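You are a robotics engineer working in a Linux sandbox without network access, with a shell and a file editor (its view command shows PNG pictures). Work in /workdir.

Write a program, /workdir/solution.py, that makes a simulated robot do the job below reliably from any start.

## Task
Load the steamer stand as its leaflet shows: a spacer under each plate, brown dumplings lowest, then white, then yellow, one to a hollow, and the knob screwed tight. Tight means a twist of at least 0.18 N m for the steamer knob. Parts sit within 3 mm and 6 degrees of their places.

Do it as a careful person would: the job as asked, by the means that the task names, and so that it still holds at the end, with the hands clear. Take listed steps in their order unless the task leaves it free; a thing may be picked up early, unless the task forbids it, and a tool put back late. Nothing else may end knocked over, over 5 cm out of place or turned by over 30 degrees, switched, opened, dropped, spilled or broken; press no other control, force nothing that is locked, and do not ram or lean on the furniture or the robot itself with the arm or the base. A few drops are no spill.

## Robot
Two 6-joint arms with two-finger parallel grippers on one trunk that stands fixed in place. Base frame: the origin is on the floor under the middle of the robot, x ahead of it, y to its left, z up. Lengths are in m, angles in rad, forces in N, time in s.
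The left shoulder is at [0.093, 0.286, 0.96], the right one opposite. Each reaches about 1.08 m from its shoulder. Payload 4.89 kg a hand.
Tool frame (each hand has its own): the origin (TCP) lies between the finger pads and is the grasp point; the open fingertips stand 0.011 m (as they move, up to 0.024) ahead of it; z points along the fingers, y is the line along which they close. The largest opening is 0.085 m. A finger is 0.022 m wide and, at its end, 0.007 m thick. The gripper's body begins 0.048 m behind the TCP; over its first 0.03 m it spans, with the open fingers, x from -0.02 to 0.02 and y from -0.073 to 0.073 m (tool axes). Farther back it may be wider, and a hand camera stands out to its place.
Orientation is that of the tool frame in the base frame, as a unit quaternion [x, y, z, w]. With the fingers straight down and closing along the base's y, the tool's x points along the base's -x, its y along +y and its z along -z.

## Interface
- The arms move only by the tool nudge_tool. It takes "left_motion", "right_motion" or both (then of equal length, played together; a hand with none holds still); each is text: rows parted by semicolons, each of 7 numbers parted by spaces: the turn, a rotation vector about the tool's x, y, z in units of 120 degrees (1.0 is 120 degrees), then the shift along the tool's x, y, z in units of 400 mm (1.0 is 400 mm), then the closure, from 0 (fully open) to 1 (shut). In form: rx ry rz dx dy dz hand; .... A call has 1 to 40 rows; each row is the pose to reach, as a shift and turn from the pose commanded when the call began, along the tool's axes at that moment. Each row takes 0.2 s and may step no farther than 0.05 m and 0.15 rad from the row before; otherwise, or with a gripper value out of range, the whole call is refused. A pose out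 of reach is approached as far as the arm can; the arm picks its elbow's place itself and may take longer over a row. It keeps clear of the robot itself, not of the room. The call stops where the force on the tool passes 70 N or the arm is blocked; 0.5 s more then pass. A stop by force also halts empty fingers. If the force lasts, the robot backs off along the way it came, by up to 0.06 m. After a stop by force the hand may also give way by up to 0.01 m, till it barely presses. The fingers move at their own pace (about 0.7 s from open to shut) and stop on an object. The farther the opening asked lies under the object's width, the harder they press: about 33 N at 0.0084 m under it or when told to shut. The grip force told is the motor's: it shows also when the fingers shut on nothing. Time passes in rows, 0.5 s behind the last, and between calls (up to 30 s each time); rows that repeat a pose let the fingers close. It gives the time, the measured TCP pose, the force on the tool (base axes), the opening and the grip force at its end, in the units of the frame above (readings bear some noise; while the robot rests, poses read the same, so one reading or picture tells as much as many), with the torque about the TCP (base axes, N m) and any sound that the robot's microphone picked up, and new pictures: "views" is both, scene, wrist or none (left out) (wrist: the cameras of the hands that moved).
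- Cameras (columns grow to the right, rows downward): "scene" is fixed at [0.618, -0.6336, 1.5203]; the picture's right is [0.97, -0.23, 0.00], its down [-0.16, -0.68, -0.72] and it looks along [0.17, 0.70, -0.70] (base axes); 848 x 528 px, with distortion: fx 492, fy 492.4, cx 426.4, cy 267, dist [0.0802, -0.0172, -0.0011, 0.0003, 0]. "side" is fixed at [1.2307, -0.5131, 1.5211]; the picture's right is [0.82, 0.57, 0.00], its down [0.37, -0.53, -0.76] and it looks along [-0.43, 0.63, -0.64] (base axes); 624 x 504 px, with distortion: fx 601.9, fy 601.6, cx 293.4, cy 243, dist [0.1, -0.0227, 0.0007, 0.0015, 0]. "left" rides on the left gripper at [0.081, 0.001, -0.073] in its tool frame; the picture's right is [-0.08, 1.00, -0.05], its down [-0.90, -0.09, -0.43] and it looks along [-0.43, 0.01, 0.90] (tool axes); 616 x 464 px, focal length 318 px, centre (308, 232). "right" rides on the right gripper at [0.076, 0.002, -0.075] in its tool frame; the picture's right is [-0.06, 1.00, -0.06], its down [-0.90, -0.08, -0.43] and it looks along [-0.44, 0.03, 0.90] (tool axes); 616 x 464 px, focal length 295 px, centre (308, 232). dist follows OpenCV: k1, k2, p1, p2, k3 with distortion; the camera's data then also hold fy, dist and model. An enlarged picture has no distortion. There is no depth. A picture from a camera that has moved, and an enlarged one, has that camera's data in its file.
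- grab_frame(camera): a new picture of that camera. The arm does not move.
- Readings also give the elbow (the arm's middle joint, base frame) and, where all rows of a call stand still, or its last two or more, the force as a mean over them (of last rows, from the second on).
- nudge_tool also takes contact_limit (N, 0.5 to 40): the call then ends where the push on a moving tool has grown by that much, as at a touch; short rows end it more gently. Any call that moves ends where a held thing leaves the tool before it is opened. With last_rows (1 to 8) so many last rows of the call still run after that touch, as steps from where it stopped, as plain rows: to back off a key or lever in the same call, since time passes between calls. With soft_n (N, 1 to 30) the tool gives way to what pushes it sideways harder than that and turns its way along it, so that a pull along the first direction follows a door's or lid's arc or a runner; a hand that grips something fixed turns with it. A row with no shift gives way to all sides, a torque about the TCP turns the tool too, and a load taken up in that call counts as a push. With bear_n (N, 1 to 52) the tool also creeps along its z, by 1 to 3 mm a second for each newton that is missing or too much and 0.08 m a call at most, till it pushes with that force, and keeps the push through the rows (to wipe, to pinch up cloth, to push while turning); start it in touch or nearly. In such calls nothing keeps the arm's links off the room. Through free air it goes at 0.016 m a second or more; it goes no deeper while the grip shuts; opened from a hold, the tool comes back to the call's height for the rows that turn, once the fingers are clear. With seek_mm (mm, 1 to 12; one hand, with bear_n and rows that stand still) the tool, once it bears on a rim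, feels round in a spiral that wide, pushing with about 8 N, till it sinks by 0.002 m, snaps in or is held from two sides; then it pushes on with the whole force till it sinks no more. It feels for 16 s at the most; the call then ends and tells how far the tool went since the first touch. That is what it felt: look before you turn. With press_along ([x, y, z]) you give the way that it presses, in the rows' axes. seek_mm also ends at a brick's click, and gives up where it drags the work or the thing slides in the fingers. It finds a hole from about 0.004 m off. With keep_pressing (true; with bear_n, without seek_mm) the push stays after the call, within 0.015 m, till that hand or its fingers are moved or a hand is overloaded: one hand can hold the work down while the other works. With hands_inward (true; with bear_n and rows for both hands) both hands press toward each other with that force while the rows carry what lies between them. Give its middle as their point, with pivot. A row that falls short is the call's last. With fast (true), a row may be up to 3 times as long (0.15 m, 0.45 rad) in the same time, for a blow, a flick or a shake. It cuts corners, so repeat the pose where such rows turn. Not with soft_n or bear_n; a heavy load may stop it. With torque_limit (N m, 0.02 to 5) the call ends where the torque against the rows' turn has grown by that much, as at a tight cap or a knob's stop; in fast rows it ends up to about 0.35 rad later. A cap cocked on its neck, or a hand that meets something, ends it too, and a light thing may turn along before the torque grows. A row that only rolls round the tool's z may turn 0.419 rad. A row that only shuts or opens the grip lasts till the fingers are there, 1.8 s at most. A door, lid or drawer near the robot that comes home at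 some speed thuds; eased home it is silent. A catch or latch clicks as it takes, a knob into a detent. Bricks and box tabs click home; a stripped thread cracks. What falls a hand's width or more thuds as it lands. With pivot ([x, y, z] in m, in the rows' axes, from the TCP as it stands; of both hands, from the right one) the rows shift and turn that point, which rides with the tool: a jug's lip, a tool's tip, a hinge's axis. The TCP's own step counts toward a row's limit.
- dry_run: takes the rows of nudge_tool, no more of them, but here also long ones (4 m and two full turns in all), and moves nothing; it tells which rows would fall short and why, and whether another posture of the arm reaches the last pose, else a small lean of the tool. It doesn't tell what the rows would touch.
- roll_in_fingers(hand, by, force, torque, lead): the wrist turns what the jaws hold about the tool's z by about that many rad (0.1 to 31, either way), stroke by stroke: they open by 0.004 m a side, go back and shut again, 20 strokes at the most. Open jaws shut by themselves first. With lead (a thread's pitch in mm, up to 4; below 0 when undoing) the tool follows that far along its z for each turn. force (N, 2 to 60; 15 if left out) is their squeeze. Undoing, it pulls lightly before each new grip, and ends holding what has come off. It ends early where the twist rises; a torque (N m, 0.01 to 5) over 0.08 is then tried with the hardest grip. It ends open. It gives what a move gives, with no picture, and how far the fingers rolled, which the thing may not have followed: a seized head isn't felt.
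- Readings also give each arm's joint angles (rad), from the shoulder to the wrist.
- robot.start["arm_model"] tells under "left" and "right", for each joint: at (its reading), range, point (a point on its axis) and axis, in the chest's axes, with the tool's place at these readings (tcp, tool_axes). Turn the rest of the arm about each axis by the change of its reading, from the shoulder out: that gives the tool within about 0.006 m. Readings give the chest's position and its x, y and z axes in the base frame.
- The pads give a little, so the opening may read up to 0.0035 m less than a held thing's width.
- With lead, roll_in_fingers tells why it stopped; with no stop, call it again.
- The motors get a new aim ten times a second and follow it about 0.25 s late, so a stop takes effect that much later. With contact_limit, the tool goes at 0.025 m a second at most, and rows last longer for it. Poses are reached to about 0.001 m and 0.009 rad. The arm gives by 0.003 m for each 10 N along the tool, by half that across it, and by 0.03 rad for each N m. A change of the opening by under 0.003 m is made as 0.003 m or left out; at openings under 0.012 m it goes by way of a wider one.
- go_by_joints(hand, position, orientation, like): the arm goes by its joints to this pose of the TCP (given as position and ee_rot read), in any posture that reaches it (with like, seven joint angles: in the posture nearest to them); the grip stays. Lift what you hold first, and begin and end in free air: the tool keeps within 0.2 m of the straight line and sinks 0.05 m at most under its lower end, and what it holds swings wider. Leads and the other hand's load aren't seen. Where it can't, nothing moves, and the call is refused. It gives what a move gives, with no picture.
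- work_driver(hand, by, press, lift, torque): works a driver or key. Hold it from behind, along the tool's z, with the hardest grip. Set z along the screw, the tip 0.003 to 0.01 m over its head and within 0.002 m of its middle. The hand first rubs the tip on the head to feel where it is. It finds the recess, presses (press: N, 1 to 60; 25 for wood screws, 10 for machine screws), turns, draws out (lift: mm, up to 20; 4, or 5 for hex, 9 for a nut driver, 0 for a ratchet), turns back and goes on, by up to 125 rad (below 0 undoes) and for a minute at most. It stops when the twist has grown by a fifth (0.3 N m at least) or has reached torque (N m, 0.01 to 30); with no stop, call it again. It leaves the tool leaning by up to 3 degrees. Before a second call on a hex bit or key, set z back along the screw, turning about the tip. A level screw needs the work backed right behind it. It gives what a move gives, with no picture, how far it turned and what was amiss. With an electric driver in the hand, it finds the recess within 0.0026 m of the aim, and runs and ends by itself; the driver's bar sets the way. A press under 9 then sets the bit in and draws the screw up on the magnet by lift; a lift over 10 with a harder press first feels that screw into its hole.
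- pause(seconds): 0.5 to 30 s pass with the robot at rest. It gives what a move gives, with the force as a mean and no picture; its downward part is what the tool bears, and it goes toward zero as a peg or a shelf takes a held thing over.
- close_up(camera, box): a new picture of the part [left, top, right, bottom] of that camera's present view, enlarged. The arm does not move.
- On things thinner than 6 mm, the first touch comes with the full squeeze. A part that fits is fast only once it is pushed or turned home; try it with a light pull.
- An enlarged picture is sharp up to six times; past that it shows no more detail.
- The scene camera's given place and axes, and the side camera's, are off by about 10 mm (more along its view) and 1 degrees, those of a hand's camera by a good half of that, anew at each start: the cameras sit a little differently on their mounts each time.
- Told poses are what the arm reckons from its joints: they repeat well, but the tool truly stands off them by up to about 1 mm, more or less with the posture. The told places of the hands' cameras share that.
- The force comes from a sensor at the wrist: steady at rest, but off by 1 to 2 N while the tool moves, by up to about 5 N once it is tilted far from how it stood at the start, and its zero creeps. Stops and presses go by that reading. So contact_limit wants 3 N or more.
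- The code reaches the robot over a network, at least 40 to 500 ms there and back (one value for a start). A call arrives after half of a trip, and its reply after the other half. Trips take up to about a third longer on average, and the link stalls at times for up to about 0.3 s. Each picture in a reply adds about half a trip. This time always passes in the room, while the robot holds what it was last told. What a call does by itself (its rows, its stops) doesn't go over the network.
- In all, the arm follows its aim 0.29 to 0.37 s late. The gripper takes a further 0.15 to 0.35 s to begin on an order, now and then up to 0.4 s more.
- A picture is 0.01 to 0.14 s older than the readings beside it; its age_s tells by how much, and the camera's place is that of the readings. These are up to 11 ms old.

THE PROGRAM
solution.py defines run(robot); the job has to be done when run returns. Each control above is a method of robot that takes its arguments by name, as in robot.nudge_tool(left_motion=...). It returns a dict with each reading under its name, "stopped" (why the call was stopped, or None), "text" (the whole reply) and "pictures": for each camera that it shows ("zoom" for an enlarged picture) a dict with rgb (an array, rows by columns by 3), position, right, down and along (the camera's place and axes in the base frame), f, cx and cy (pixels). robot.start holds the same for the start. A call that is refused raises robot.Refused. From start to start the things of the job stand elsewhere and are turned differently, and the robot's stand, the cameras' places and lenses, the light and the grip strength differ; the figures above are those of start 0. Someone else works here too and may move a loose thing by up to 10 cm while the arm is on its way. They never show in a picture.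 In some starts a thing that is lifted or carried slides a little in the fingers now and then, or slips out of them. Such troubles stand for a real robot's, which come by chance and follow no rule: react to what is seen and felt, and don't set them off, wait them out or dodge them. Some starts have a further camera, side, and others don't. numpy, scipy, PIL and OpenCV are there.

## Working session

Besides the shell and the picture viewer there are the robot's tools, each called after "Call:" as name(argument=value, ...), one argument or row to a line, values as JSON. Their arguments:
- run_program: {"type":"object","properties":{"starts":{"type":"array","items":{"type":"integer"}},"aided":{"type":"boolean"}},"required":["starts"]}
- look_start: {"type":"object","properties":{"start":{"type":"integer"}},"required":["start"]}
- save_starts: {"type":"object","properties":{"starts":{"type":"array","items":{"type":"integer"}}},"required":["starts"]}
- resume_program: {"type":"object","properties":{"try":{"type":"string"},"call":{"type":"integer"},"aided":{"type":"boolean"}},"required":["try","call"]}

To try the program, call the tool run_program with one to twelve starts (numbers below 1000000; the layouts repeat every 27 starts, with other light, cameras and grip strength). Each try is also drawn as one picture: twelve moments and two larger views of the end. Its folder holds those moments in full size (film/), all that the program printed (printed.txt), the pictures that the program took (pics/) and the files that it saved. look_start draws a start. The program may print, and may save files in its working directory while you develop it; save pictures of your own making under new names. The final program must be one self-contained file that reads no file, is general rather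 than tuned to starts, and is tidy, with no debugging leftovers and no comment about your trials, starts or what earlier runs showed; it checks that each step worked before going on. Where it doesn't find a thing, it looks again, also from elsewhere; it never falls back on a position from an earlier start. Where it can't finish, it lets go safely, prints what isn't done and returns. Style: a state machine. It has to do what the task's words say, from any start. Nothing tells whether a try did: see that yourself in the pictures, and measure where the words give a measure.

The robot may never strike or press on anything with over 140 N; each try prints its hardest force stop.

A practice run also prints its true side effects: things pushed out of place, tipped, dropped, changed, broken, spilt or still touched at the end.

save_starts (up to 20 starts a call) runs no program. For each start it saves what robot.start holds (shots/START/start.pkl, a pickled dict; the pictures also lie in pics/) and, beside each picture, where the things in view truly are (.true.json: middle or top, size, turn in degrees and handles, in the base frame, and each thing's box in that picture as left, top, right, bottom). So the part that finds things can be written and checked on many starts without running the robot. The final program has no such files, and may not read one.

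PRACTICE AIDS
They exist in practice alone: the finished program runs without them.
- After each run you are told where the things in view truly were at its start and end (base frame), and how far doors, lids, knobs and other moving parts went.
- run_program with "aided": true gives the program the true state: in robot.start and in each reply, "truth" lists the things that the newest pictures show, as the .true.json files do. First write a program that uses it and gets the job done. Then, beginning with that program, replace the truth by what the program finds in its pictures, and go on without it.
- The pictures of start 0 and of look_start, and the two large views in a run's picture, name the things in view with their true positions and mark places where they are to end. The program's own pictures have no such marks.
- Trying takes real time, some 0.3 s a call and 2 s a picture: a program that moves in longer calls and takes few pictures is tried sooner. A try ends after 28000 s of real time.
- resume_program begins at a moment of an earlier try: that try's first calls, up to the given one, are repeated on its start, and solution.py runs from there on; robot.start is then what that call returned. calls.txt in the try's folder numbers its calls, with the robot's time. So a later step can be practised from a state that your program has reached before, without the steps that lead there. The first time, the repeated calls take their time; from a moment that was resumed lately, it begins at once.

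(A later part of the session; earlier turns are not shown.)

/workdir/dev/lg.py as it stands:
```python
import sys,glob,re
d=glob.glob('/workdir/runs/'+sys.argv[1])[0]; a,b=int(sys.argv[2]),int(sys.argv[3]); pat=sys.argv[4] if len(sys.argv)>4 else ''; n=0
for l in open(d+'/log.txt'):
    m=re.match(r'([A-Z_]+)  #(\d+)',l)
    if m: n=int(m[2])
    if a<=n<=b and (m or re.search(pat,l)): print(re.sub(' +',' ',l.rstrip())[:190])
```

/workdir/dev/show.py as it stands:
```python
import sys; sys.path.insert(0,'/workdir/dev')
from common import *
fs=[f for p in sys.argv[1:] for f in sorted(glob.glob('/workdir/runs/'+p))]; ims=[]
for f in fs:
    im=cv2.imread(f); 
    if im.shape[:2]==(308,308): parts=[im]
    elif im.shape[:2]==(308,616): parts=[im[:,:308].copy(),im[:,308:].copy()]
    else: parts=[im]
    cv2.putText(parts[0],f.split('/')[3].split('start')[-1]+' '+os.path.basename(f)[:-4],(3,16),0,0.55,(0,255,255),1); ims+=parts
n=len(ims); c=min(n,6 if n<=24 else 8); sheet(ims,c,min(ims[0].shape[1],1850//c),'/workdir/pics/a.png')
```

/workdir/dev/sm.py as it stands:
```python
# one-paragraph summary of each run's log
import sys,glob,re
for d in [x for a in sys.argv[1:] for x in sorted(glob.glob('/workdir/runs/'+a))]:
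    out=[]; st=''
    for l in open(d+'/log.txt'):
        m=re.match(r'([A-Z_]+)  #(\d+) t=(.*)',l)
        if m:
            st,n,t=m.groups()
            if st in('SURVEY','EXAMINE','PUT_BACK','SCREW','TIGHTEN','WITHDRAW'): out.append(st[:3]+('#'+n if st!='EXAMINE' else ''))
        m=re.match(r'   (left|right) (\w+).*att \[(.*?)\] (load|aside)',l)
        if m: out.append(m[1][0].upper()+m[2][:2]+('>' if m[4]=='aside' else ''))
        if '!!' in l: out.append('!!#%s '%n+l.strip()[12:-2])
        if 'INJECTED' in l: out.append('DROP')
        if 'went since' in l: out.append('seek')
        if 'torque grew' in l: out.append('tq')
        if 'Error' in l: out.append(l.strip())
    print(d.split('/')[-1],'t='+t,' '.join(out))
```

Call:
run_program(
  starts=[45,46,47,48,49,50,51,52,53,54,55,56],
  aided=true,
)

```text
start 45: the program ran to its end; ended at 1075 s after 581 calls; force stops 0; side effects: none; picture: runs/037_start45/film.png
truly, at the start (base frame, m): steamer stand middle [0.852, 0.028, 0.839], turned -97.0 degrees; spacer tube middle [0.741, -0.17, 0.761], turned 89.0 degrees; steamer plate middle [0.732, 0.19, 0.764], turned -51.0 degrees; jaggery dumpling middle [0.93, -0.191, 0.764], turned 131.0 degrees; jaggery dumpling middle [0.932, -0.353, 0.764], turned 26.0 degrees; jaggery dumpling middle [0.914, -0.254, 0.764], turned -129.0 degrees; jaggery dumpling middle [0.925, -0.137, 0.764], turned 151.0 degrees; spacer tube middle [0.689, 0.053, 0.761], turned 180.0 degrees; steamer plate middle [0.744, 0.394, 0.764], turned -48.0 degrees; rice dumpling middle [1.003, -0.18, 0.769], turned 97.0 degrees; rice dumpling middle [0.873, -0.13, 0.769], turned -135.0 degrees; rice dumpling middle [0.854, -0.24, 0.769], turned -28.0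 degrees; rice dumpling middle [0.88, -0.309, 0.769], turned -82.0 degrees; spacer tube middle [0.644, -0.024, 0.761], turned -165.0 degrees; steamer plate middle [0.966, 0.247, 0.764], turned 4.0 degrees; saffron dumpling middle [0.804, -0.303, 0.771], turned -29.0 degrees
truly, at the end (base frame, m): steamer stand middle [0.786, 0.001, 0.839], turned -100.0 degrees; spacer tube middle [0.786, 0.001, 0.873], turned 90.0 degrees; steamer plate middle [0.786, 0.001, 0.848], turned -91.0 degrees; jaggery dumpling middle [0.786, -0.04, 0.796], turned -155.0 degrees; jaggery dumpling middle [0.827, 0.001, 0.797], turned 11.0 degrees; jaggery dumpling middle [0.786, 0.041, 0.797], turned -85.0 degrees; jaggery dumpling middle [0.747, 0.001, 0.796], turned 149.0 degrees; spacer tube middle [0.786, 0.001, 0.823], turned 179.0 degrees; steamer plate middle [0.787, 0.001, 0.797], turned -90.0 degrees; rice dumpling middle [0.787, 0.041, 0.851], turned 53.0 degrees; rice dumpling middle [0.786, -0.04, 0.851], turned -92.0 degrees; rice dumpling middle [0.826, 0.0, 0.851], turned -44.0 degrees; rice dumpling middle [0.746, 0.002, 0.851], turned -67.0 degrees; spacer tube middle [0.786, 0.001, 0.772], turned -171.0 degrees; steamer plate middle [0.786, 0.001, 0.899], turned -1.0 degrees; saffron dumpling middle [0.786, 0.043, 0.904], turned 17.0 degrees
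Done: the stand is loaded and the knob is tight.

start 46: the program ran to its end; ended at 1019 s after 582 calls; force stops 0; side effects: none; picture: runs/037_start46/film.png
truly, at the start (base frame, m): steamer stand middle [0.846, -0.005, 0.846], turned -90.0 degrees; spacer tube middle [0.597, -0.405, 0.76], turned 109.0 degrees; steamer plate middle [0.75, 0.169, 0.763], turned 145.0 degrees; jaggery dumpling middle [0.833, -0.337, 0.764], turned -47.0 degrees; jaggery dumpling middle [0.857, -0.226, 0.764], turned 88.0 degrees; jaggery dumpling middle [0.793, -0.172, 0.764], turned -45.0 degrees; jaggery dumpling middle [0.777, -0.279, 0.764], turned -139.0 degrees; spacer tube middle [1.009, -0.005, 0.76], turned 163.0 degrees; steamer plate middle [0.764, 0.504, 0.763], turned -14.0 degrees; rice dumpling middle [0.786, -0.335, 0.768], turned 175.0 degrees; rice dumpling middle [0.715, -0.171, 0.768], turned 87.0 degrees; rice dumpling middle [0.727, -0.269, 0.768], turned 93.0 degrees; rice dumpling middle [0.843, -0.175, 0.768], turned -89.0 degrees; spacer tube middle [0.616, -0.048, 0.76], turned 51.0 degrees; steamer plate middle [0.956, 0.224, 0.763], turned 47.0 degrees; saffron dumpling middle [0.827, -0.288, 0.771], turned -84.0 degrees
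truly, at the end (base frame, m): steamer stand middle [0.803, -0.03, 0.846], turned -81.0 degrees; spacer tube middle [0.803, -0.03, 0.773], turned 132.0 degrees; steamer plate middle [0.803, -0.03, 0.857], turned 134.0 degrees; jaggery dumpling middle [0.836, 0.003, 0.8], turned -3.0 degrees; jaggery dumpling middle [0.834, -0.063, 0.8], turned 116.0 degrees; jaggery dumpling middle [0.771, 0.003, 0.8], turned -90.0 degrees; jaggery dumpling middle [0.771, -0.063, 0.8], turned -170.0 degrees; spacer tube middle [0.803, -0.03, 0.885], turned 177.0 degrees; steamer plate middle [0.803, -0.03, 0.801], turned -45.0 degrees; rice dumpling middle [0.836, 0.002, 0.86], turned -171.0 degrees; rice dumpling middle [0.772, -0.061, 0.86], turned 132.0 degrees; rice dumpling middle [0.835, -0.062, 0.86], turned 46.0 degrees; rice dumpling middle [0.773, 0.003, 0.86], turned -135.0 degrees; spacer tube middle [0.803, -0.03, 0.829], turned 43.0 degrees; steamer plate middle [0.803, -0.03, 0.913], turned 45.0 degrees; saffron dumpling middle [0.771, 0.001, 0.919], turned -85.0 degrees
Done: the stand is loaded and the knob is tight.

start 47: the program ran to its end; ended at 1103 s after 597 calls; force stops 0; side effects: none; picture: runs/037_start47/film.png
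truly, at the start (base frame, m): steamer stand middle [0.978, 0.096, 0.84], turned -76.0 degrees; spacer tube middle [0.776, -0.384, 0.76], turned 159.0 degrees; steamer plate middle [0.725, 0.312, 0.763], turned -47.0 degrees; jaggery dumpling middle [0.812, -0.25, 0.763], turned 82.0 degrees; jaggery dumpling middle [0.84, -0.193, 0.763], turned 157.0 degrees; jaggery dumpling middle [0.785, -0.181, 0.763], turned 10.0 degrees; jaggery dumpling middle [0.838, -0.133, 0.763], turned -39.0 degrees; spacer tube middle [0.814, 0.091, 0.76], turned -103.0 degrees; steamer plate middle [0.705, 0.526, 0.763], turned -52.0 degrees; rice dumpling middle [0.853, -0.083, 0.767], turned -164.0 degrees; rice dumpling middle [0.757, -0.22, 0.767], turned -128.0 degrees; rice dumpling middle [0.78, -0.125, 0.767], turned -149.0 degrees; rice dumpling middle [0.785, -0.055, 0.767], turned -118.0 degrees; spacer tube middle [0.698, -0.066, 0.76], turned -84.0 degrees; steamer plate middle [0.92, 0.402, 0.763], turned -16.0 degrees; saffron dumpling middle [0.921, -0.093, 0.77], turned 124.0 degrees
truly, at the end (base frame, m): steamer stand middle [0.725, 0.089, 0.84], turned -143.0 degrees; spacer tube middle [0.726, 0.089, 0.824], turned 132.0 degrees; steamer plate middle [0.726, 0.089, 0.85], turned -158.0 degrees; jaggery dumpling middle [0.741, 0.05, 0.796], turned 75.0 degrees; jaggery dumpling middle [0.709, 0.129, 0.796], turned 132.0 degrees; jaggery dumpling middle [0.686, 0.072, 0.796], turned -58.0 degrees; jaggery dumpling middle [0.765, 0.105, 0.796], turned 178.0 degrees; spacer tube middle [0.725, 0.089, 0.771], turned -171.0 degrees; steamer plate middle [0.725, 0.089, 0.797], turned -158.0 degrees; rice dumpling middle [0.741, 0.05, 0.853], turned 114.0 degrees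; rice dumpling middle [0.764, 0.105, 0.853], turned -151.0 degrees; rice dumpling middle [0.71, 0.128, 0.853], turned -174.0 degrees; rice dumpling middle [0.687, 0.073, 0.853], turned -157.0 degrees; spacer tube middle [0.726, 0.089, 0.876], turned -148.0 degrees; steamer plate middle [0.726, 0.089, 0.902], turned -68.0 degrees; saffron dumpling middle [0.687, 0.073, 0.908], turned 73.0 degrees
Done: the stand is loaded and the knob is tight.

start 48: the program ran to its end; ended at 1329 s after 621 calls; force stops 0; side effects: none; picture: runs/037_start48/film.png
truly, at the start (base frame, m): steamer stand middle [0.858, -0.108, 0.826], turned -7.0 degrees; spacer tube middle [1.009, -0.201, 0.747], turned -137.0 degrees; steamer plate middle [0.737, 0.075, 0.75], turned -50.0 degrees; jaggery dumpling middle [0.738, -0.301, 0.751], turned -13.0 degrees; jaggery dumpling middle [0.787, -0.263, 0.751], turned -160.0 degrees; jaggery dumpling middle [0.802, -0.307, 0.751], turned 68.0 degrees; jaggery dumpling middle [0.872, -0.303, 0.751], turned -86.0 degrees; spacer tube middle [0.703, -0.063, 0.747], turned -3.0 degrees; steamer plate middle [0.775, 0.334, 0.75], turned -48.0 degrees; rice dumpling middle [0.734, -0.244, 0.755], turned 19.0 degrees; rice dumpling middle [0.847, -0.448, 0.755], turned -111.0 degrees; rice dumpling middle [0.792, -0.368, 0.755], turned 167.0 degrees; rice dumpling middle [0.806, -0.425, 0.755], turned -23.0 degrees; spacer tube middle [0.742, -0.525, 0.747], turned 79.0 degrees; steamer plate middle [0.918, 0.089, 0.75], turned -39.0 degrees; saffron dumpling middle [0.876, -0.25, 0.757], turned 130.0 degrees
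truly, at the end (base frame, m): steamer stand middle [0.832, -0.12, 0.826], turned -11.0 degrees; spacer tube middle [0.832, -0.121, 0.861], turned -169.0 degrees; steamer plate middle [0.832, -0.121, 0.835], turned -78.0 degrees; jaggery dumpling middle [0.792, -0.128, 0.783], turned -45.0 degrees; jaggery dumpling middle [0.84, -0.161, 0.783], turned 166.0 degrees; jaggery dumpling middle [0.824, -0.08, 0.783], turned 65.0 degrees; jaggery dumpling middle [0.871, -0.113, 0.783], turned -118.0 degrees; spacer tube middle [0.832, -0.121, 0.81], turned -21.0 degrees; steamer plate middle [0.832, -0.121, 0.784], turned -78.0 degrees; rice dumpling middle [0.823, -0.081, 0.839], turned 90.0 degrees; rice dumpling middle [0.841, -0.16, 0.839], turned -24.0 degrees; rice dumpling middle [0.873, -0.113, 0.839], turned -180.0 degrees; rice dumpling middle [0.791, -0.129, 0.839], turned -12.0 degrees; spacer tube middle [0.832, -0.12, 0.759], turned 109.0 degrees; steamer plate middle [0.832, -0.12, 0.886], turned -72.0 degrees; saffron dumpling middle [0.818, -0.082, 0.892], turned 29.0 degrees
approach: the stand is not where it was
Done: the stand is loaded and the knob is tight.

start 49: the program did not end by itself; ended at 36 s after 33 calls; force stops 0; side effects: none; picture: runs/037_start49/film.png
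truly, at the start (base frame, m): steamer stand middle [0.755, -0.085, 0.832], turned -87.0 degrees; spacer tube middle [0.621, -0.357, 0.755], turned 31.0 degrees; steamer plate middle [0.767, 0.129, 0.758], turned -48.0 degrees; jaggery dumpling middle [0.725, -0.188, 0.759], turned 18.0 degrees; jaggery dumpling middle [0.771, -0.31, 0.759], turned -36.0 degrees; jaggery dumpling middle [0.855, -0.218, 0.759], turned -47.0 degrees; jaggery dumpling middle [0.8, -0.212, 0.759], turned 135.0 degrees; spacer tube middle [0.922, -0.328, 0.755], turned 103.0 degrees; steamer plate middle [0.795, 0.336, 0.758], turned -16.0 degrees; rice dumpling middle [0.785, -0.366, 0.763], turned -28.0 degrees; rice dumpling middle [0.844, -0.314, 0.763], turned -66.0 degrees; rice dumpling middle [0.841, -0.27, 0.763], turned 100.0 degrees; rice dumpling middle [0.727, -0.326, 0.763], turned -169.0 degrees; spacer tube middle [0.647, -0.164, 0.755], turned 54.0 degrees; steamer plate middle [0.997, 0.182, 0.758], turned -1.0 degrees; saffron dumpling middle [0.845, -0.373, 0.765], turned 3.0 degrees
truly, at the end (base frame, m): steamer stand middle [0.755, -0.085, 0.832], turned -87.0 degrees; spacer tube middle [0.621, -0.357, 0.755], turned 31.0 degrees; steamer plate middle [0.767, 0.129, 0.758], turned -48.0 degrees; jaggery dumpling middle [0.725, -0.188, 0.759], turned 18.0 degrees; jaggery dumpling middle [0.771, -0.31, 0.759], turned -36.0 degrees; jaggery dumpling middle [0.855, -0.218, 0.759], turned -47.0 degrees; jaggery dumpling middle [0.8, -0.212, 0.759], turned 135.0 degrees; spacer tube middle [0.922, -0.328, 0.755], turned 103.0 degrees; steamer plate middle [0.795, 0.336, 0.758], turned -16.0 degrees; rice dumpling middle [0.785, -0.366, 0.763], turned -28.0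 degrees; rice dumpling middle [0.844, -0.314, 0.763], turned -66.0 degrees; rice dumpling middle [0.841, -0.27, 0.763], turned 100.0 degrees; rice dumpling middle [0.727, -0.326, 0.763], turned -169.0 degrees; spacer tube middle [0.647, -0.164, 0.755], turned 54.0 degrees; steamer plate middle [0.997, 0.182, 0.758], turned -1.0 degrees; saffron dumpling middle [0.845, -0.373, 0.765], turned 3.0 degrees

start 50: the simulator could not run this start; take another

start 51: the program ran to its end; ended at 1299 s after 624 calls; force stops 0; side effects: none; picture: runs/037_start51/film.png
truly, at the start (base frame, m): steamer stand middle [0.857, -0.073, 0.829], turned 170.0 degrees; spacer tube middle [0.741, -0.046, 0.747], turned 175.0 degrees; steamer plate middle [0.699, 0.138, 0.75], turned -59.0 degrees; jaggery dumpling middle [0.884, -0.397, 0.75], turned -36.0 degrees; jaggery dumpling middle [0.858, -0.259, 0.75], turned -1.0 degrees; jaggery dumpling middle [0.912, -0.254, 0.75], turned 52.0 degrees; jaggery dumpling middle [0.922, -0.2, 0.75], turned -113.0 degrees; spacer tube middle [0.695, -0.246, 0.747], turned 77.0 degrees; steamer plate middle [0.699, 0.404, 0.75], turned 5.0 degrees; rice dumpling middle [0.977, -0.245, 0.754], turned 95.0 degrees; rice dumpling middle [0.987, -0.397, 0.754], turned 17.0 degrees; rice dumpling middle [0.937, -0.304, 0.754], turned -98.0 degrees; rice dumpling middle [0.936, -0.367, 0.754], turned 79.0 degrees; spacer tube middle [1.01, -0.456, 0.747], turned 158.0 degrees; steamer plate middle [0.957, 0.241, 0.75], turned 144.0 degrees; saffron dumpling middle [0.979, -0.176, 0.757], turned 138.0 degrees
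truly, at the end (base frame, m): steamer stand middle [0.724, -0.15, 0.829], turned 170.0 degrees; spacer tube middle [0.725, -0.15, 0.759], turned 162.0 degrees; steamer plate middle [0.725, -0.15, 0.839], turned -45.0 degrees; jaggery dumpling middle [0.754, -0.12, 0.784], turned -21.0 degrees; jaggery dumpling middle [0.694, -0.121, 0.784], turned -1.0 degrees; jaggery dumpling middle [0.695, -0.18, 0.784], turned 114.0 degrees; jaggery dumpling middle [0.755, -0.181, 0.784], turned 23.0 degrees; spacer tube middle [0.695, -0.246, 0.747], turned 77.0 degrees; steamer plate middle [0.724, -0.15, 0.785], turned -45.0 degrees; rice dumpling middle [0.694, -0.12, 0.843], turned 96.0 degrees; rice dumpling middle [0.755, -0.12, 0.843], turned -87.0 degrees; rice dumpling middle [0.756, -0.18, 0.843], turned -98.0 degrees; rice dumpling middle [0.695, -0.18, 0.843], turned 96.0 degrees; spacer tube middle [0.725, -0.15, 0.812], turned 160.0 degrees; steamer plate middle [0.957, 0.241, 0.75], turned 144.0 degrees; saffron dumpling middle [0.979, -0.176, 0.757], turned 138.0 degrees
approach: the stand is not where it was
grasp: the spacer is not between the fingers
grasp: the spacer is not between the fingers
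grasp: the spacer is not between the fingers
grasp: the spacer is not between the fingers
grasp: the spacer is not between the fingers
grasp: the spacer is not between the fingers
Not done: the knob is not tight; still to load: spacer, plate, yellow dumpling, yellow dumpling, yellow dumpling, yellow dumpling, knob.

start 52: the program ran to its end; ended at 1200 s after 625 calls; force stops 0; side effects: none; picture: runs/037_start52/film.png
truly, at the start (base frame, m): steamer stand middle [0.882, -0.004, 0.838], turned -1.0 degrees; spacer tube middle [0.769, -0.029, 0.755], turned -87.0 degrees; steamer plate middle [0.799, 0.233, 0.758], turned -37.0 degrees; jaggery dumpling middle [0.829, -0.119, 0.758], turned 29.0 degrees; jaggery dumpling middle [0.79, -0.158, 0.758], turned 121.0 degrees; jaggery dumpling middle [0.763, -0.205, 0.758], turned -17.0 degrees; jaggery dumpling middle [0.742, -0.258, 0.758], turned -83.0 degrees; spacer tube middle [0.82, -0.375, 0.755], turned -35.0 degrees; steamer plate middle [0.835, 0.48, 0.758], turned 151.0 degrees; rice dumpling middle [0.887, -0.226, 0.763], turned 95.0 degrees; rice dumpling middle [0.842, -0.183, 0.763], turned 29.0 degrees; rice dumpling middle [0.815, -0.239, 0.763], turned 118.0 degrees; rice dumpling middle [0.802, -0.289, 0.763], turned -128.0 degrees; spacer tube middle [0.689, -0.23, 0.755], turned 80.0 degrees; steamer plate middle [1.006, 0.256, 0.758], turned -176.0 degrees; saffron dumpling middle [0.926, -0.186, 0.765], turned 3.0 degrees
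truly, at the end (base frame, m): steamer stand middle [0.743, 0.077, 0.838], turned -15.0 degrees; spacer tube middle [0.743, 0.077, 0.875], turned -140.0 degrees; steamer plate middle [0.743, 0.077, 0.794], turned -53.0 degrees; jaggery dumpling middle [0.777, 0.104, 0.793], turned 4.0 degrees; jaggery dumpling middle [0.769, 0.043, 0.793], turned -172.0 degrees; jaggery dumpling middle [0.708, 0.052, 0.793], turned -39.0 degrees; jaggery dumpling middle [0.717, 0.112, 0.793], turned -106.0 degrees; spacer tube middle [0.743, 0.077, 0.821], turned -45.0 degrees; steamer plate middle [0.743, 0.077, 0.848], turned 132.0 degrees; rice dumpling middle [0.712, 0.049, 0.852], turned 108.0 degrees; rice dumpling middle [0.773, 0.105, 0.852], turned 54.0 degrees; rice dumpling middle [0.769, 0.047, 0.852], turned 175.0 degrees; rice dumpling middle [0.716, 0.108, 0.852], turned -56.0 degrees; spacer tube middle [0.743, 0.077, 0.767], turned 86.0 degrees; steamer plate middle [0.743, 0.077, 0.902], turned 132.0 degrees; saffron dumpling middle [0.775, 0.106, 0.908], turned 60.0 degrees
approach: the spacer is not where it was
Done: the stand is loaded and the knob is tight.

start 53: the program ran to its end; ended at 1444 s after 678 calls; force stops 0; side effects: none; picture: runs/037_start53/film.png
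truly, at the start (base frame, m): steamer stand middle [0.778, 0.096, 0.838], turned 164.0 degrees; spacer tube middle [0.94, 0.058, 0.757], turned 89.0 degrees; steamer plate middle [0.678, 0.282, 0.76], turned -56.0 degrees; jaggery dumpling middle [0.83, -0.224, 0.76], turned -103.0 degrees; jaggery dumpling middle [0.812, -0.16, 0.76], turned -89.0 degrees; jaggery dumpling middle [0.822, -0.031, 0.76], turned -87.0 degrees; jaggery dumpling middle [0.721, -0.118, 0.76], turned 63.0 degrees; spacer tube middle [0.687, -0.317, 0.757], turned 165.0 degrees; steamer plate middle [0.699, 0.53, 0.76], turned -50.0 degrees; rice dumpling middle [0.78, -0.051, 0.764], turned 136.0 degrees; rice dumpling middle [0.871, -0.178, 0.764], turned -122.0 degrees; rice dumpling middle [0.767, -0.244, 0.764], turned -39.0 degrees; rice dumpling middle [0.745, -0.164, 0.764], turned -121.0 degrees; spacer tube middle [0.733, -0.298, 0.757], turned -130.0 degrees; steamer plate middle [0.871, 0.402, 0.76], turned -35.0 degrees; saffron dumpling middle [0.729, -0.067, 0.766], turned -25.0 degrees
truly, at the end (base frame, m): steamer stand middle [0.725, 0.09, 0.838], turned 102.0 degrees; spacer tube middle [0.724, 0.09, 0.874], turned 39.0 degrees; steamer plate middle [0.725, 0.09, 0.795], turned -149.0 degrees; jaggery dumpling middle [0.689, 0.068, 0.794], turned -42.0 degrees; jaggery dumpling middle [0.703, 0.125, 0.794], turned -167.0 degrees; jaggery dumpling middle [0.746, 0.054, 0.794], turned 4.0 degrees; jaggery dumpling middle [0.761, 0.112, 0.794], turned 19.0 degrees; spacer tube middle [0.724, 0.09, 0.768], turned 128.0 degrees; steamer plate middle [0.725, 0.09, 0.847], turned -149.0 degrees; rice dumpling middle [0.761, 0.112, 0.851], turned 106.0 degrees; rice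 dumpling middle [0.689, 0.068, 0.851], turned -150.0 degrees; rice dumpling middle [0.704, 0.126, 0.851], turned -69.0 degrees; rice dumpling middle [0.747, 0.054, 0.851], turned -165.0 degrees; spacer tube middle [0.725, 0.09, 0.821], turned -158.0 degrees; steamer plate middle [0.724, 0.09, 0.9], turned -151.0 degrees; saffron dumpling middle [0.745, 0.054, 0.906], turned -147.0 degrees
approach: the stand is not where it was
carry: the plate is not in the fingers
Done: the stand is loaded and the knob is tight.

start 54: the program ran to its end; ended at 1430 s after 856 calls; force stops 0; side effects: none; picture: runs/037_start54/film.png
truly, at the start (base frame, m): steamer stand middle [0.913, 0.291, 0.836], turned 92.0 degrees; spacer tube middle [0.64, 0.195, 0.749], turned 140.0 degrees; steamer plate middle [0.69, 0.337, 0.752], turned -26.0 degrees; jaggery dumpling middle [0.86, -0.003, 0.752], turned -68.0 degrees; jaggery dumpling middle [0.9, -0.117, 0.752], turned -178.0 degrees; jaggery dumpling middle [0.731, -0.027, 0.752], turned 135.0 degrees; jaggery dumpling middle [0.78, 0.032, 0.752], turned -32.0 degrees; spacer tube middle [0.717, 0.14, 0.749], turned 36.0 degrees; steamer plate middle [0.713, 0.535, 0.752], turned -51.0 degrees; rice dumpling middle [0.842, -0.165, 0.757], turned -95.0 degrees; rice dumpling middle [0.787, -0.105, 0.757], turned -91.0 degrees; rice dumpling middle [0.848, -0.079, 0.757], turned 147.0 degrees; rice dumpling middle [0.752, -0.073, 0.757], turned 80.0 degrees; spacer tube middle [0.792, 0.133, 0.749], turned 79.0 degrees; steamer plate middle [0.94, 0.531, 0.752], turned 143.0 degrees; saffron dumpling middle [0.828, 0.065, 0.759], turned -11.0 degrees
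truly, at the end (base frame, m): steamer stand middle [0.892, 0.301, 0.836], turned 93.0 degrees; spacer tube middle [0.892, 0.301, 0.761], turned 164.0 degrees; steamer plate middle [0.892, 0.301, 0.79], turned -15.0 degrees; jaggery dumpling middle [0.848, 0.312, 0.789], turned -23.0 degrees; jaggery dumpling middle [0.903, 0.344, 0.789], turned 136.0 degrees; jaggery dumpling middle [0.936, 0.287, 0.789], turned -165.0 degrees; jaggery dumpling middle [0.88, 0.256, 0.789], turned 28.0 degrees; spacer tube middle [0.892, 0.301, 0.818], turned 56.0 degrees; steamer plate middle [0.891, 0.301, 0.847], turned -105.0 degrees; rice dumpling middle [0.879, 0.256, 0.851], turned -35.0 degrees; rice dumpling middle [0.904, 0.344, 0.851], turned -32.0 degrees; rice dumpling middle [0.847, 0.312, 0.851], turned 162.0 degrees; rice dumpling middle [0.936, 0.287, 0.851], turned 110.0 degrees; spacer tube middle [0.892, 0.301, 0.875], turned 94.0 degrees; steamer plate middle [0.892, 0.301, 0.904], turned 164.0 degrees; saffron dumpling middle [0.906, 0.342, 0.91], turned 35.0 degrees
grasp: the spacer is not between the fingers
inspect: the yellow dumpling is not seen in its place
plan: no arm can take a yellow dumpling
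plan: no arm can take a yellow dumpling
grasp: the yellow dumpling is not in the fingers
grasp: the yellow dumpling is not in the fingers
plan: no arm can take a yellow dumpling
Not done: the knob is not tight; still to load: yellow dumpling, yellow dumpling, yellow dumpling, knob.

start 55: the program did not end by itself; ended at 48 s after 33 calls; force stops 0; side effects: none; picture: runs/037_start55/film.png
truly, at the start (base frame, m): steamer stand middle [0.964, 0.037, 0.844], turned -7.0 degrees; spacer tube middle [0.595, -0.229, 0.755], turned 95.0 degrees; steamer plate middle [0.743, 0.146, 0.758], turned -50.0 degrees; jaggery dumpling middle [0.742, -0.163, 0.758], turned -100.0 degrees; jaggery dumpling middle [0.855, -0.25, 0.758], turned 99.0 degrees; jaggery dumpling middle [0.739, -0.288, 0.758], turned 77.0 degrees; jaggery dumpling middle [0.716, -0.349, 0.758], turned -77.0 degrees; spacer tube middle [0.618, -0.061, 0.755], turned 126.0 degrees; steamer plate middle [0.759, 0.33, 0.758], turned -50.0 degrees; rice dumpling middle [0.811, -0.186, 0.763], turned -98.0 degrees; rice dumpling middle [0.862, -0.197, 0.763], turned -76.0 degrees; rice dumpling middle [0.842, -0.309, 0.763], turned 158.0 degrees; rice dumpling middle [0.785, -0.38, 0.763], turned -127.0 degrees; spacer tube middle [0.704, -0.027, 0.755], turned -171.0 degrees; steamer plate middle [1.015, 0.297, 0.758], turned 61.0 degrees; saffron dumpling middle [0.8, -0.254, 0.765], turned -109.0 degrees
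truly, at the end (base frame, m): steamer stand middle [0.964, 0.037, 0.844], turned -7.0 degrees; spacer tube middle [0.595, -0.229, 0.755], turned 95.0 degrees; steamer plate middle [0.743, 0.146, 0.758], turned -50.0 degrees; jaggery dumpling middle [0.742, -0.163, 0.758], turned -100.0 degrees; jaggery dumpling middle [0.855, -0.25, 0.758], turned 99.0 degrees; jaggery dumpling middle [0.739, -0.288, 0.758], turned 77.0 degrees; jaggery dumpling middle [0.716, -0.349, 0.758], turned -77.0 degrees; spacer tube middle [0.618, -0.061, 0.755], turned 126.0 degrees; steamer plate middle [0.759, 0.33, 0.758], turned -50.0 degrees; rice dumpling middle [0.811, -0.186, 0.763], turned -98.0 degrees; rice dumpling middle [0.862, -0.197, 0.763], turned -76.0 degrees; rice dumpling middle [0.842, -0.309, 0.763], turned 158.0 degrees; rice dumpling middle [0.785, -0.38, 0.763], turned -127.0 degrees; spacer tube middle [0.704, -0.027, 0.755], turned -171.0 degrees; steamer plate middle [1.015, 0.297, 0.758], turned 61.0 degrees; saffron dumpling middle [0.8, -0.254, 0.765], turned -109.0 degrees

start 56: the program ran to its end; ended at 1586 s after 817 calls; force stops 0; side effects: ds saffron2 was dropped, not set down; picture: runs/037_start56/film.png
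truly, at the start (base frame, m): steamer stand middle [0.848, 0.023, 0.828], turned 90.0 degrees; spacer tube middle [0.913, -0.114, 0.745], turned -155.0 degrees; steamer plate middle [0.681, 0.131, 0.748], turned 175.0 degrees; jaggery dumpling middle [0.765, -0.184, 0.748], turned 115.0 degrees; jaggery dumpling middle [0.879, -0.186, 0.748], turned -33.0 degrees; jaggery dumpling middle [0.751, -0.378, 0.748], turned 113.0 degrees; jaggery dumpling middle [0.823, -0.213, 0.748], turned 80.0 degrees; spacer tube middle [0.66, -0.388, 0.745], turned -146.0 degrees; steamer plate middle [0.719, 0.38, 0.748], turned -69.0 degrees; rice dumpling middle [0.763, -0.325, 0.753], turned 14.0 degrees; rice dumpling middle [0.821, -0.264, 0.753], turned 158.0 degrees; rice dumpling middle [0.828, -0.311, 0.753], turned -8.0 degrees; rice dumpling middle [0.817, -0.386, 0.753], turned -128.0 degrees; spacer tube middle [0.958, -0.304, 0.745], turned 123.0 degrees; steamer plate middle [0.879, 0.269, 0.748], turned -51.0 degrees; saffron dumpling middle [0.778, -0.243, 0.755], turned 175.0 degrees
truly, at the end (base frame, m): steamer stand middle [0.681, -0.076, 0.828], turned 74.0 degrees; spacer tube middle [0.682, -0.076, 0.811], turned -163.0 degrees; steamer plate middle [0.681, -0.076, 0.838], turned 173.0 degrees; jaggery dumpling middle [0.687, -0.033, 0.783], turned 78.0 degrees; jaggery dumpling middle [0.725, -0.081, 0.783], turned 49.0 degrees; jaggery dumpling middle [0.676, -0.119, 0.783], turned 120.0 degrees; jaggery dumpling middle [0.638, -0.07, 0.783], turned 69.0 degrees; spacer tube middle [0.682, -0.076, 0.757], turned -116.0 degrees; steamer plate middle [0.681, -0.076, 0.784], turned -97.0 degrees; rice dumpling middle [0.725, -0.08, 0.842], turned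 37.0 degrees; rice dumpling middle [0.677, -0.119, 0.842], turned -164.0 degrees; rice dumpling middle [0.637, -0.071, 0.842], turned 61.0 degrees; rice dumpling middle [0.687, -0.032, 0.842], turned -75.0 degrees; spacer tube middle [0.681, -0.076, 0.865], turned 143.0 degrees; steamer plate middle [0.682, -0.076, 0.892], turned -97.0 degrees; saffron dumpling middle [0.64, -0.072, 0.898], turned -162.0 degrees
carry: the yellow dumpling is not in the fingers
plan: no loose yellow dumpling is seen
plan: no loose yellow dumpling is seen
plan: no loose yellow dumpling is seen
plan: no loose yellow dumpling is seen
plan: no loose yellow dumpling is seen
plan: no loose yellow dumpling is seen
Not done: the knob is not tight; still to load: yellow dumpling, knob.
```

```bash
cd /workdir/dev && python sm.py '037*' 2>&1 | cut -c1-700; for s in 49 55; do ls /workdir/runs/037_start$s | head -20 | tr '\n' ' '; echo; tail -3 /workdir/runs/037_start$s/printed.txt /workdir/runs/037_start$s/log.txt /workdir/runs/037_start$s/calls.txt; done; free -m; dmesg 2>/dev/null | tail -5
```

```text
037_start45 t=1068.8 Lst> Rsp Lpl Rbr Rbr Rbr Rbr Lsp seek Lpl Rwh Rwh Rwh Rwh Rsp seek Lpl Rye Rye Rye Rye Rkn seek SCR#561 TIG#566 tq tq Rkn WIT#580
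037_start46 t=1013.1 Rst> Rsp Lpl Rbr Rbr Rbr Rbr Rsp Lpl Rwh Rwh Rwh Rwh Lsp Lpl Rye Rye Rye Rye Rkn SCR#562 TIG#567 tq tq Rkn WIT#581
037_start47 t=1096.7 Lsp> Lst> Rsp seek Lpl Rbr Rbr Rbr Rbr Rsp Lpl Rwh Rwh Rwh Rwh Rsp seek Lpl Rye Rye Rye Rye Rkn SCR#573 TIG#578 tq Rkn WIT#596
037_start48 t=1320.7 Rst> !!#37 the stand is not where it was SUR#43 Rst> Rkn> Rsp Lpl Rbr Rbr Rbr Rbr Rsp Lpl Rwh Rwh Rwh Rwh Rsp Lpl Rye Rye Rye Rye Rkn SCR#601 TIG#606 tq tq Rkn WIT#620
037_start49 t=0.0 
037_start50 t=150.9 Lst> Lsp
037_start51 t=1298.7 Rst> !!#37 the stand is not where it was SUR#43 Rst> Rsp Lpl Rbr Rbr Rbr Rbr Rsp Lpl Rwh Rwh Rwh Rwh Rsp !!#415 the spacer is not between the fingers SUR#419 Rsp !!#456 the spacer is not between the fingers SUR#460 Rsp !!#497 the spacer is not between the fingers SUR#501 Rsp !!#538 the spacer is not between the fingers SUR#542 Rsp !!#579 the spacer is not between the fingers SUR#583 Rsp !!#620 the spacer is not between the fingers WIT#624
037_start52 t=1192.8 Lst> Rsp !!#56 the spacer is not where it was SUR#62 EXA Rsp Lpl Rbr Rbr Rbr Rbr Rsp Lpl Rwh Rwh Rwh Rwh Rsp seek Lpl Rye Rye Rye Rye Rkn SCR#605 TIG#610 Rkn WIT#624
037_start53 t=1432.6 Lst> !!#37 the stand is not where it was SUR#43 Lst> Rsp seek Lpl !!#131 the plate is not in the fingers SUR#136 EXA Lpl Rbr Rbr Lbr Rbr Rsp seek Lpl Rwh Rwh Rwh Rwh Rsp seek Lpl Rye Rye Rye Rye Rkn SCR#656 TIG#661 Rkn WIT#677
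037_start54 t=1417.8 Lst> Lsp Lpl Lbr Lbr Lbr Lbr Lsp !!#218 the spacer is not between the fingers SUR#222 EXA Lsp Lpl Lwh Lwh Lwh Lwh Lsp Lpl Lye Lye Lye !!#554 the yellow dumpling is not seen in its place SUR#558 EXA !!#602 no arm can take a yellow dumpling SUR#602 EXA !!#646 no arm can take a yellow dumpling SUR#646 EXA EXA Lye> !!#703 the yellow dumpling is not in the fingers SUR#728 EXA EXA Lye> !!#786 the yellow dumpling is not in the fingers SUR#811 EXA !!#855 no arm can take a yellow dumpling WIT#855
037_start55 t=0.0 
037_start56 t=1577.4 Lst> Rsp Lpl Rbr Rbr Rbr Rbr Rsp Lpl Rwh Rwh Rwh Rwh Rsp Lpl Rye Rye Rye !!#502 the yellow dumpling is not in the fingers SUR#511 EXA EXA Rye !!#586 no loose yellow dumpling is seen SUR#588 EXA EXA EXA !!#640 no loose yellow dumpling is seen SUR#640 EXA !!#684 no loose yellow dumpling is seen SUR#684 EXA !!#728 no loose yellow dumpling is seen SUR#728 EXA !!#772 no loose yellow dumpling is seen SUR#772 EXA !!#816 no loose yellow dumpling is seen WIT#816
calls.txt film film.png fits.pkl log.txt pics printed.txt solution.py tape.pkl 
calls.txt film film.png fits.pkl log.txt pics printed.txt solution.py tape.pkl 
               total        used        free      shared  buff/cache   available
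Mem:            3984         328        3714          13         132        3656
Swap:              0           0           0tail: option used in invalid context -- 3
tail: option used in invalid context -- 3
```

```bash
cd /workdir/dev; python lg.py 037_start51 405 420 '.' | head -30; python show.py '037_start51/f*_grasp_space.jpg'
```

```text
LOWER #407 t=787.0
 gap 31.5 squeeze 1.5 force [-0.3, -0.1, 0.1] att [-89.4 8. 0. ]
 placed off by [ 0.08 -0.09 3.74] aim [ 0.02 -0.02 3.91]
RELEASE #408 t=789.7
INSPECT #410 t=793.6
 fit198 white q=0.80 at [ 0.7548 -0.1194 0.843 ] moved [ 0.2 0.2 -0. ] tilt 0.0 truth: d=[-0.2 0.6 -0. ] tilt=0
 fit199 spacer q=0.30 at [ 0.7246 -0.1482 0.8661] moved [0.4 2.1 0. ] tilt 0.0
PLAN #412 t=793.6
 right spacer [ 0.695 -0.246 0.747] att [80. 35. 0.] load cpu 0.2
APPROACH #412 t=793.6
 fit200 spacer q=0.92 at [ 0.6954 -0.2461 0.7471] moved [ 0.2 -0.3 0. ] tilt 0.0 truth: d=[ 0.4 -0.1 0.1] tilt=0
GRASP #415 t=804.7
 fit201 spacer q=0.92 at [ 0.6954 -0.2461 0.7471] moved [0. 0. 0.] tilt 0.0 truth: d=[ 0.4 -0.1 0.1] tilt=0
 fit202 spacer q=0.00 at [ 0.6954 -0.2461 0.7471] moved [0. 0. 0.] tilt 0.0 truth: d=[ 0.4 -0.1 0.1] tilt=0
 !! Setback('the spacer is not between the fingers')
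RECOVER #417 t=809.0
SURVEY #419 t=816.4
 fit203 stand+12 q=0.71 at [ 0.7246 -0.1495 0.8295] moved [ 0.4 0.8 -0. ] tilt 0.0 truth: d=[0.6 0.5 0.5] tilt=0
 fit204 stand+12 q=0.15 at [1.1464 0.1391 0.8295] moved [422.2 289.4 -0. ] tilt 0.0
 fit205 stand+12 q=0.00 at [0.4485 0.37 0.8295] moved [-275.7 520.3 -0. ] tilt 0.0
 fit206 spacer q=0.24 at [ 0.7192 -0.1566 0.8661] moved [-5.4 -7.1 0. ] tilt 0.0
 fit207 white q=0.80 at [ 0.7548 -0.1196 0.843 ] moved [-0.1 -0.9 0. ] tilt 0.0 truth: d=[-0.2 0.4 -0. ] tilt=0
 fit208 white q=0.79 at [ 0.6939 -0.1199 0.843 ] moved [ 0. -0.7 0. ] tilt 0.0 truth: d=[-0.1 0.1 -0. ] tilt=0
 fit209 white q=0.81 at [ 0.6949 -0.1798 0.843 ] moved [0.6 0.4 0. ] tilt 0.0 truth: d=[-0.1 0.2 -0. ] tilt=0
 fit210 white q=0.86 at [ 0.7557 -0.1801 0.843 ] moved [ 0.4 -0.3 0. ] tilt 0.0 truth: d=[-0.3 -0.1 -0. ] tilt=0
 fit211 spacer q=0.24 at [ 0.7192 -0.1566 0.8661] moved [-5.4 -7.1 0. ] tilt 0.0
 fit212 plate q=0.68 at [0.9573 0.2409 0.7501] moved [ 0.3 -0.1 0. ] tilt 0.0 truth: d=[ 0.3 -0.1 0.1] tilt=0
 fit213 yellow q=0.75 at [ 0.868 -0.2024 0.7567] moved [-0.5 0.6 0. ] tilt 0.0
 fit214 yellow q=0.62 at [ 0.8559 -0.3184 0.7567] moved [-0.6 0.1 0. ] tilt 0.0
 fit215 yellow q=0.69 at [ 1.0059 -0.2979 0.7567] moved [0.9 1.1 0. ] tilt 0.0
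```

View /workdir/pics/a.png

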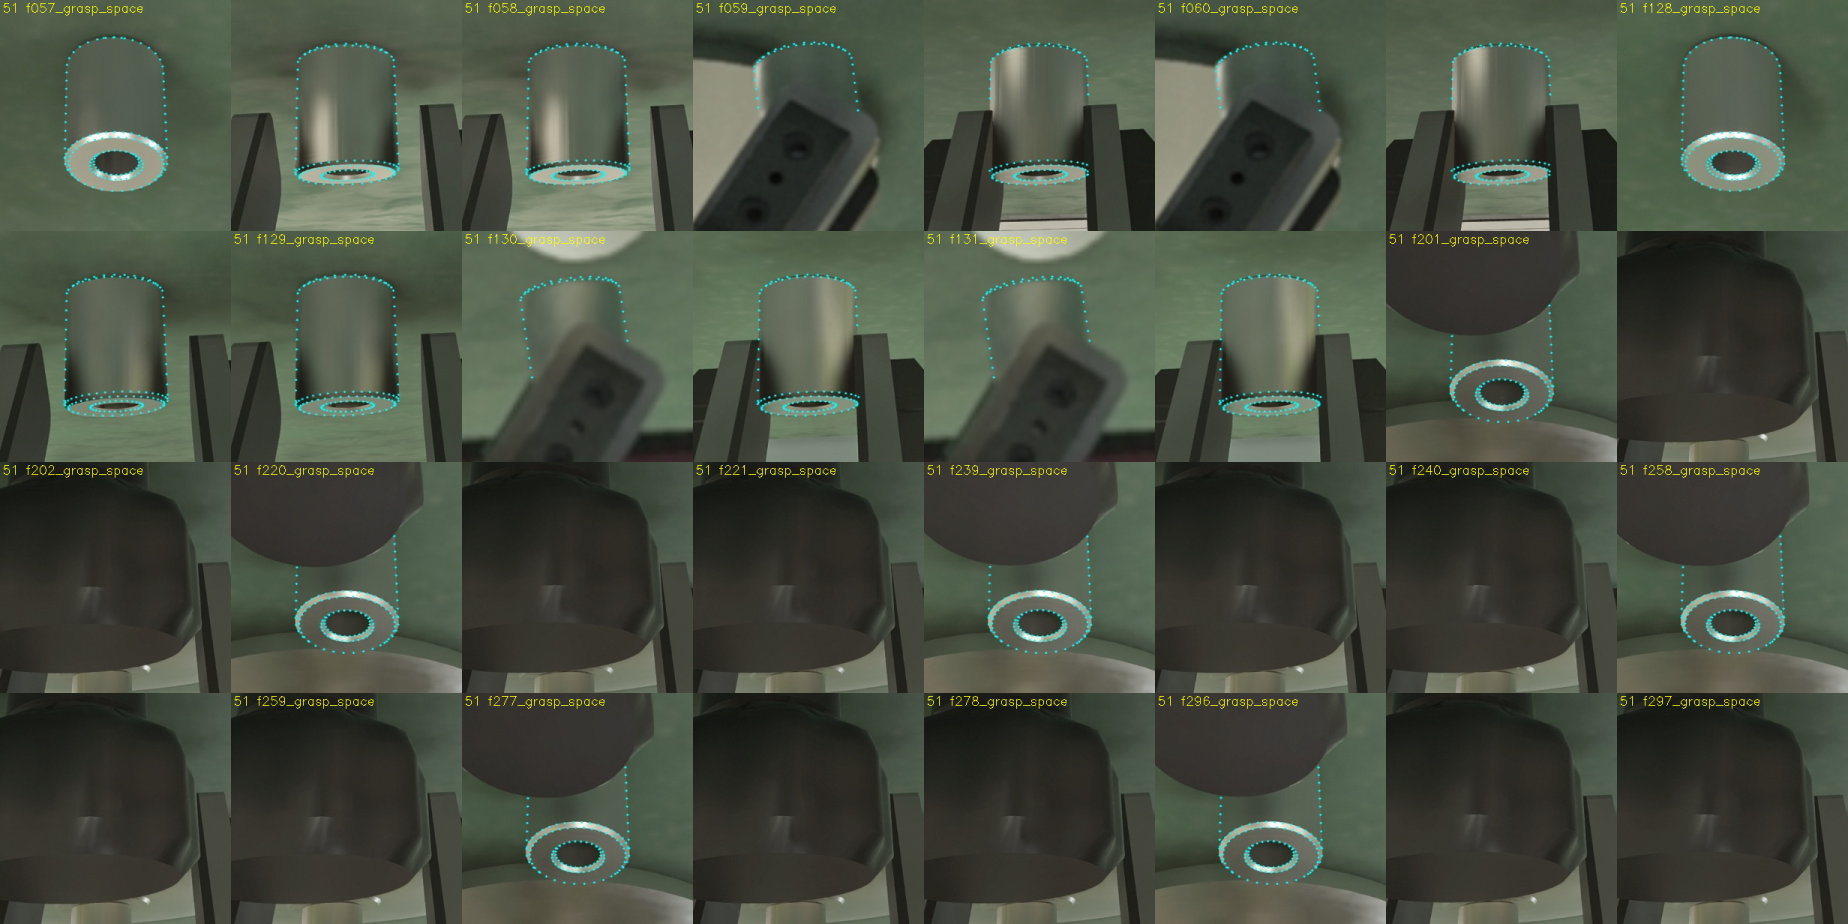

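```bash
cd /workdir/dev; python lg.py 037_start54 495 557 '.' | cut -c1-170 | head -90
```

```text
INSPECT #495 t=749.9
 fit237 yellow q=0.22 at [0.9047 0.3449 0.9098] moved [-0.4 0.2 -0. ] tilt 0.0
 fit238 yellow q=0.74 at [0.8477 0.3125 0.9098] moved [-0.8 0.3 -0. ] tilt 0.0
 fit239 yellow q=0.22 at [0.9047 0.3449 0.9098] moved [-0.4 0.2 -0. ] tilt 0.0
 fit240 yellow q=0.44 at [0.8803 0.2553 0.9098] moved [-0.7 -0.3 -0. ] tilt 0.0
 fit241 yellow q=0.21 at [0.9391 0.2871 0.9098] moved [ 1.5 -0.9 -0. ] tilt 0.0
PLAN #497 t=749.9
 left yellow dumpling [0.828 0.065 0.758] att [-15. -0. 0.] load cpu 1.8
APPROACH #497 t=749.9
 fit242 yellow q=0.67 at [0.8286 0.0643 0.7583] moved [ 0.3 -0.5 0. ] tilt 0.0 truth: d=[ 0.6 -0.7 -0.7] tilt=0
GRASP #500 t=757.0
 fit243 yellow q=0.73 at [0.829 0.0641 0.7583] moved [ 0.3 -0.2 0. ] tilt 0.0 truth: d=[ 1. -0.9 -0.7] tilt=0
 fit244 yellow q=0.85 at [0.8292 0.0639 0.7583] moved [ 0.6 -0.3 0. ] tilt 0.0 truth: d=[ 1.2 -1.1 -0.7] tilt=0
 fit245 yellow q=0.87 at [0.8295 0.0633 0.7837] moved [-0. -1. 0.4] tilt 0.0 truth: d=[ 0.5 -0.7 -0.3] tilt=0
 fit246 yellow q=0.87 at [0.8292 0.0634 0.7841] moved [-0.4 -0.9 0.8] tilt 0.5 truth: d=[ 0.2 -0.6 0.1] tilt=0
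 gap 35.2 squeeze 1.4 force [-0.1, -0.2, -0.4] att [-14.9 -0. 0.2]
CARRY #516 t=774.0
 fit247 yellow q=0.84 at [0.9068 0.3445 0.9538] moved [ 0.8 -0.8 0.4] tilt 0.1 truth: d=[ 0.8 0.5 -0.2] tilt=0
 fit248 yellow q=0.87 at [0.906 0.3441 0.9548] moved [-0. -1.2 1.4] tilt 1.0 truth: d=[-0. 0.1 0.8] tilt=0
 fit249 stand+15 q=0.65 at [0.8925 0.2999 0.8361] moved [-0.6 -0.3 0. ] tilt 0.0 truth: d=[ 0.5 -1.1 0.1] tilt=0
 gap 35.2 squeeze 1.0 force [-0.2, -0.3, 0.2] att [29.8 0. 0.1]
LOWER #522 t=781.1
 gap 35.2 squeeze 1.0 force [0.1, 0.2, 0.2] att [29.8 0. 0.1]
 placed off by [0.88 0.14 4.76] aim [0.18 0.03 5.2 ]
RELEASE #523 t=783.5
INSPECT #525 t=786.6
 fit250 yellow q=0.63 at [0.9059 0.343 0.9098] moved [ 1.4 -1.5 -0. ] tilt 0.0 truth: d=[-0.1 -0. -0.2] tilt=0
 fit251 yellow q=0.44 at [0.8798 0.255 0.9098] moved [-0.6 -0.3 -0. ] tilt 0.0
 fit252 yellow q=0.19 at [0.9361 0.2881 0.9098] moved [-1. 0.3 -0. ] tilt 0.0
PLAN #527 t=786.6
 left yellow dumpling [ 0.894 -0.039 0.758] att [-15. 16. 0.] load cpu 0.9
APPROACH #527 t=786.6
 fit253 yellow q=0.80 at [ 0.8945 -0.0404 0.7583] moved [ 0.3 -1. 0. ] tilt 0.0
GRASP #530 t=793.2
 fit254 yellow q=0.81 at [ 0.8948 -0.0405 0.7583] moved [ 0.3 -0.2 0. ] tilt 0.0
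 fit255 yellow q=0.90 at [ 0.8957 -0.0409 0.7583] moved [ 1.2 -0.6 0. ] tilt 0.0
 fit256 yellow q=0.85 at [ 0.8952 -0.0418 0.7836] moved [-0.3 -0.7 0.2] tilt 0.2
 fit257 yellow q=0.89 at [ 0.8941 -0.0415 0.7844] moved [-1.4 -0.4 0.9] tilt 0.1
 gap 35.6 squeeze 0.4 force [-0.4, 0.1, -0.4] att [-14.9 15.9 -0.2]
CARRY #545 t=809.7
 fit258 yellow q=0.89 at [0.9377 0.2864 0.9585] moved [-0.4 -0.7 0. ] tilt 0.1
 fit259 yellow q=0.90 at [0.9363 0.2864 0.9594] moved [-1.7 -0.7 0.9] tilt 1.3
 fit260 stand+16 q=0.63 at [0.8914 0.3005 0.8361] moved [-1.1 0.6 0. ] tilt 0.0 truth: d=[-0.6 -0.5 0.1] tilt=0
 gap 35.6 squeeze 0.7 force [-0.5, 0.1, 0.4] att [ 0. 16.1 -0.1]
LOWER #551 t=817.0
 gap 35.6 squeeze 1.2 force [-0.3, 0.3, 0.7] att [ 0. 16. -0.1]
 placed off by [ 0.5 -0.57 8.16] aim [ 0.1 -0.11 8.09]
RELEASE #552 t=819.6
INSPECT #554 t=822.5
 fit261 yellow q=0.38 at [0.8786 0.2559 0.9098] moved [-0.7 0. -0. ] tilt 0.0
 fit262 yellow q=0.76 at [0.935 0.2857 0.9098] moved [-1. -2.7 -0. ] tilt 0.0
 !! Setback('the yellow dumpling is not seen in its place')
RECOVER #556 t=822.5
```

```bash
cd /workdir/dev; python lg.py 037_start56 478 510 '.' | cut -c1-200 | head -60; cat tr.py
```

```text
RELEASE #478 t=767.7
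INSPECT #480 t=771.0
 fit229 yellow q=0.70 at [ 0.7256 -0.081 0.8975] moved [ 0.6 -0.6 0. ] tilt 0.0
 fit230 yellow q=0.44 at [ 0.6857 -0.0334 0.8975] moved [-1.1 -1.3 0. ] tilt 0.0
 fit231 yellow q=0.28 at [ 0.677 -0.1185 0.8975] moved [0.2 0. 0. ] tilt 0.0
PLAN #482 t=771.0
 right yellow dumpling [ 0.887 -0.301 0.755] att [-0. -8. 0.] load cpu 1.1
APPROACH #482 t=771.0
 fit232 yellow q=0.68 at [ 0.8868 -0.3006 0.7547] moved [-0.2 0. 0. ] tilt 0.0
GRASP #485 t=778.3
 fit233 yellow q=0.68 at [ 0.8866 -0.3007 0.7547] moved [-0.2 -0.1 0. ] tilt 0.0
 fit234 yellow q=0.72 at [ 0.8863 -0.3008 0.7547] moved [-0.5 -0.2 0. ] tilt 0.0
 fit235 yellow q=0.79 at [ 0.8865 -0.3006 0.779 ] moved [-0.1 0.1 -0.5] tilt 0.0
 fit236 yellow q=0.79 at [ 0.887 -0.3005 0.7782] moved [ 0.4 0.2 -1.3] tilt 0.5
 gap 33.2 squeeze 1.6 force [-1.1, -0.2, -0.3] att [-0.3 -8.1 -0.3]
CARRY #502 t=799.6
 #503 nudge_tool t=804.2: stopped in row 14 (right hand): the held thing left the tool
 fit237 yellow q=0.41 at [ 0.7204 -0.0743 0.9599] moved [0.1 0.3 0.5] tilt 0.3
 fit238 yellow q=0.50 at [ 0.7046 -0.084 0.9626] moved [-15.7 -9.4 3.2] tilt 9.8
 !! Setback('the yellow dumpling is not in the fingers')
RECOVER #509 t=808.7
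import sys
from tape import *
T=read_tape(glob.glob('/workdir/runs/'+sys.argv[1])[0]); a,b=int(sys.argv[3]),int(sys.argv[4]); seen=set()
for n,name,kw,r in T:
    for t in r.get('truth') or []:
        k=(tuple(t['centre']),t.get('tilt'))
        if sys.argv[2] in t['name'] and k not in seen:
            seen.add(k)
            if a<=n<=b: print(n,*k,t['yaw'],end=' | ')
print()
```

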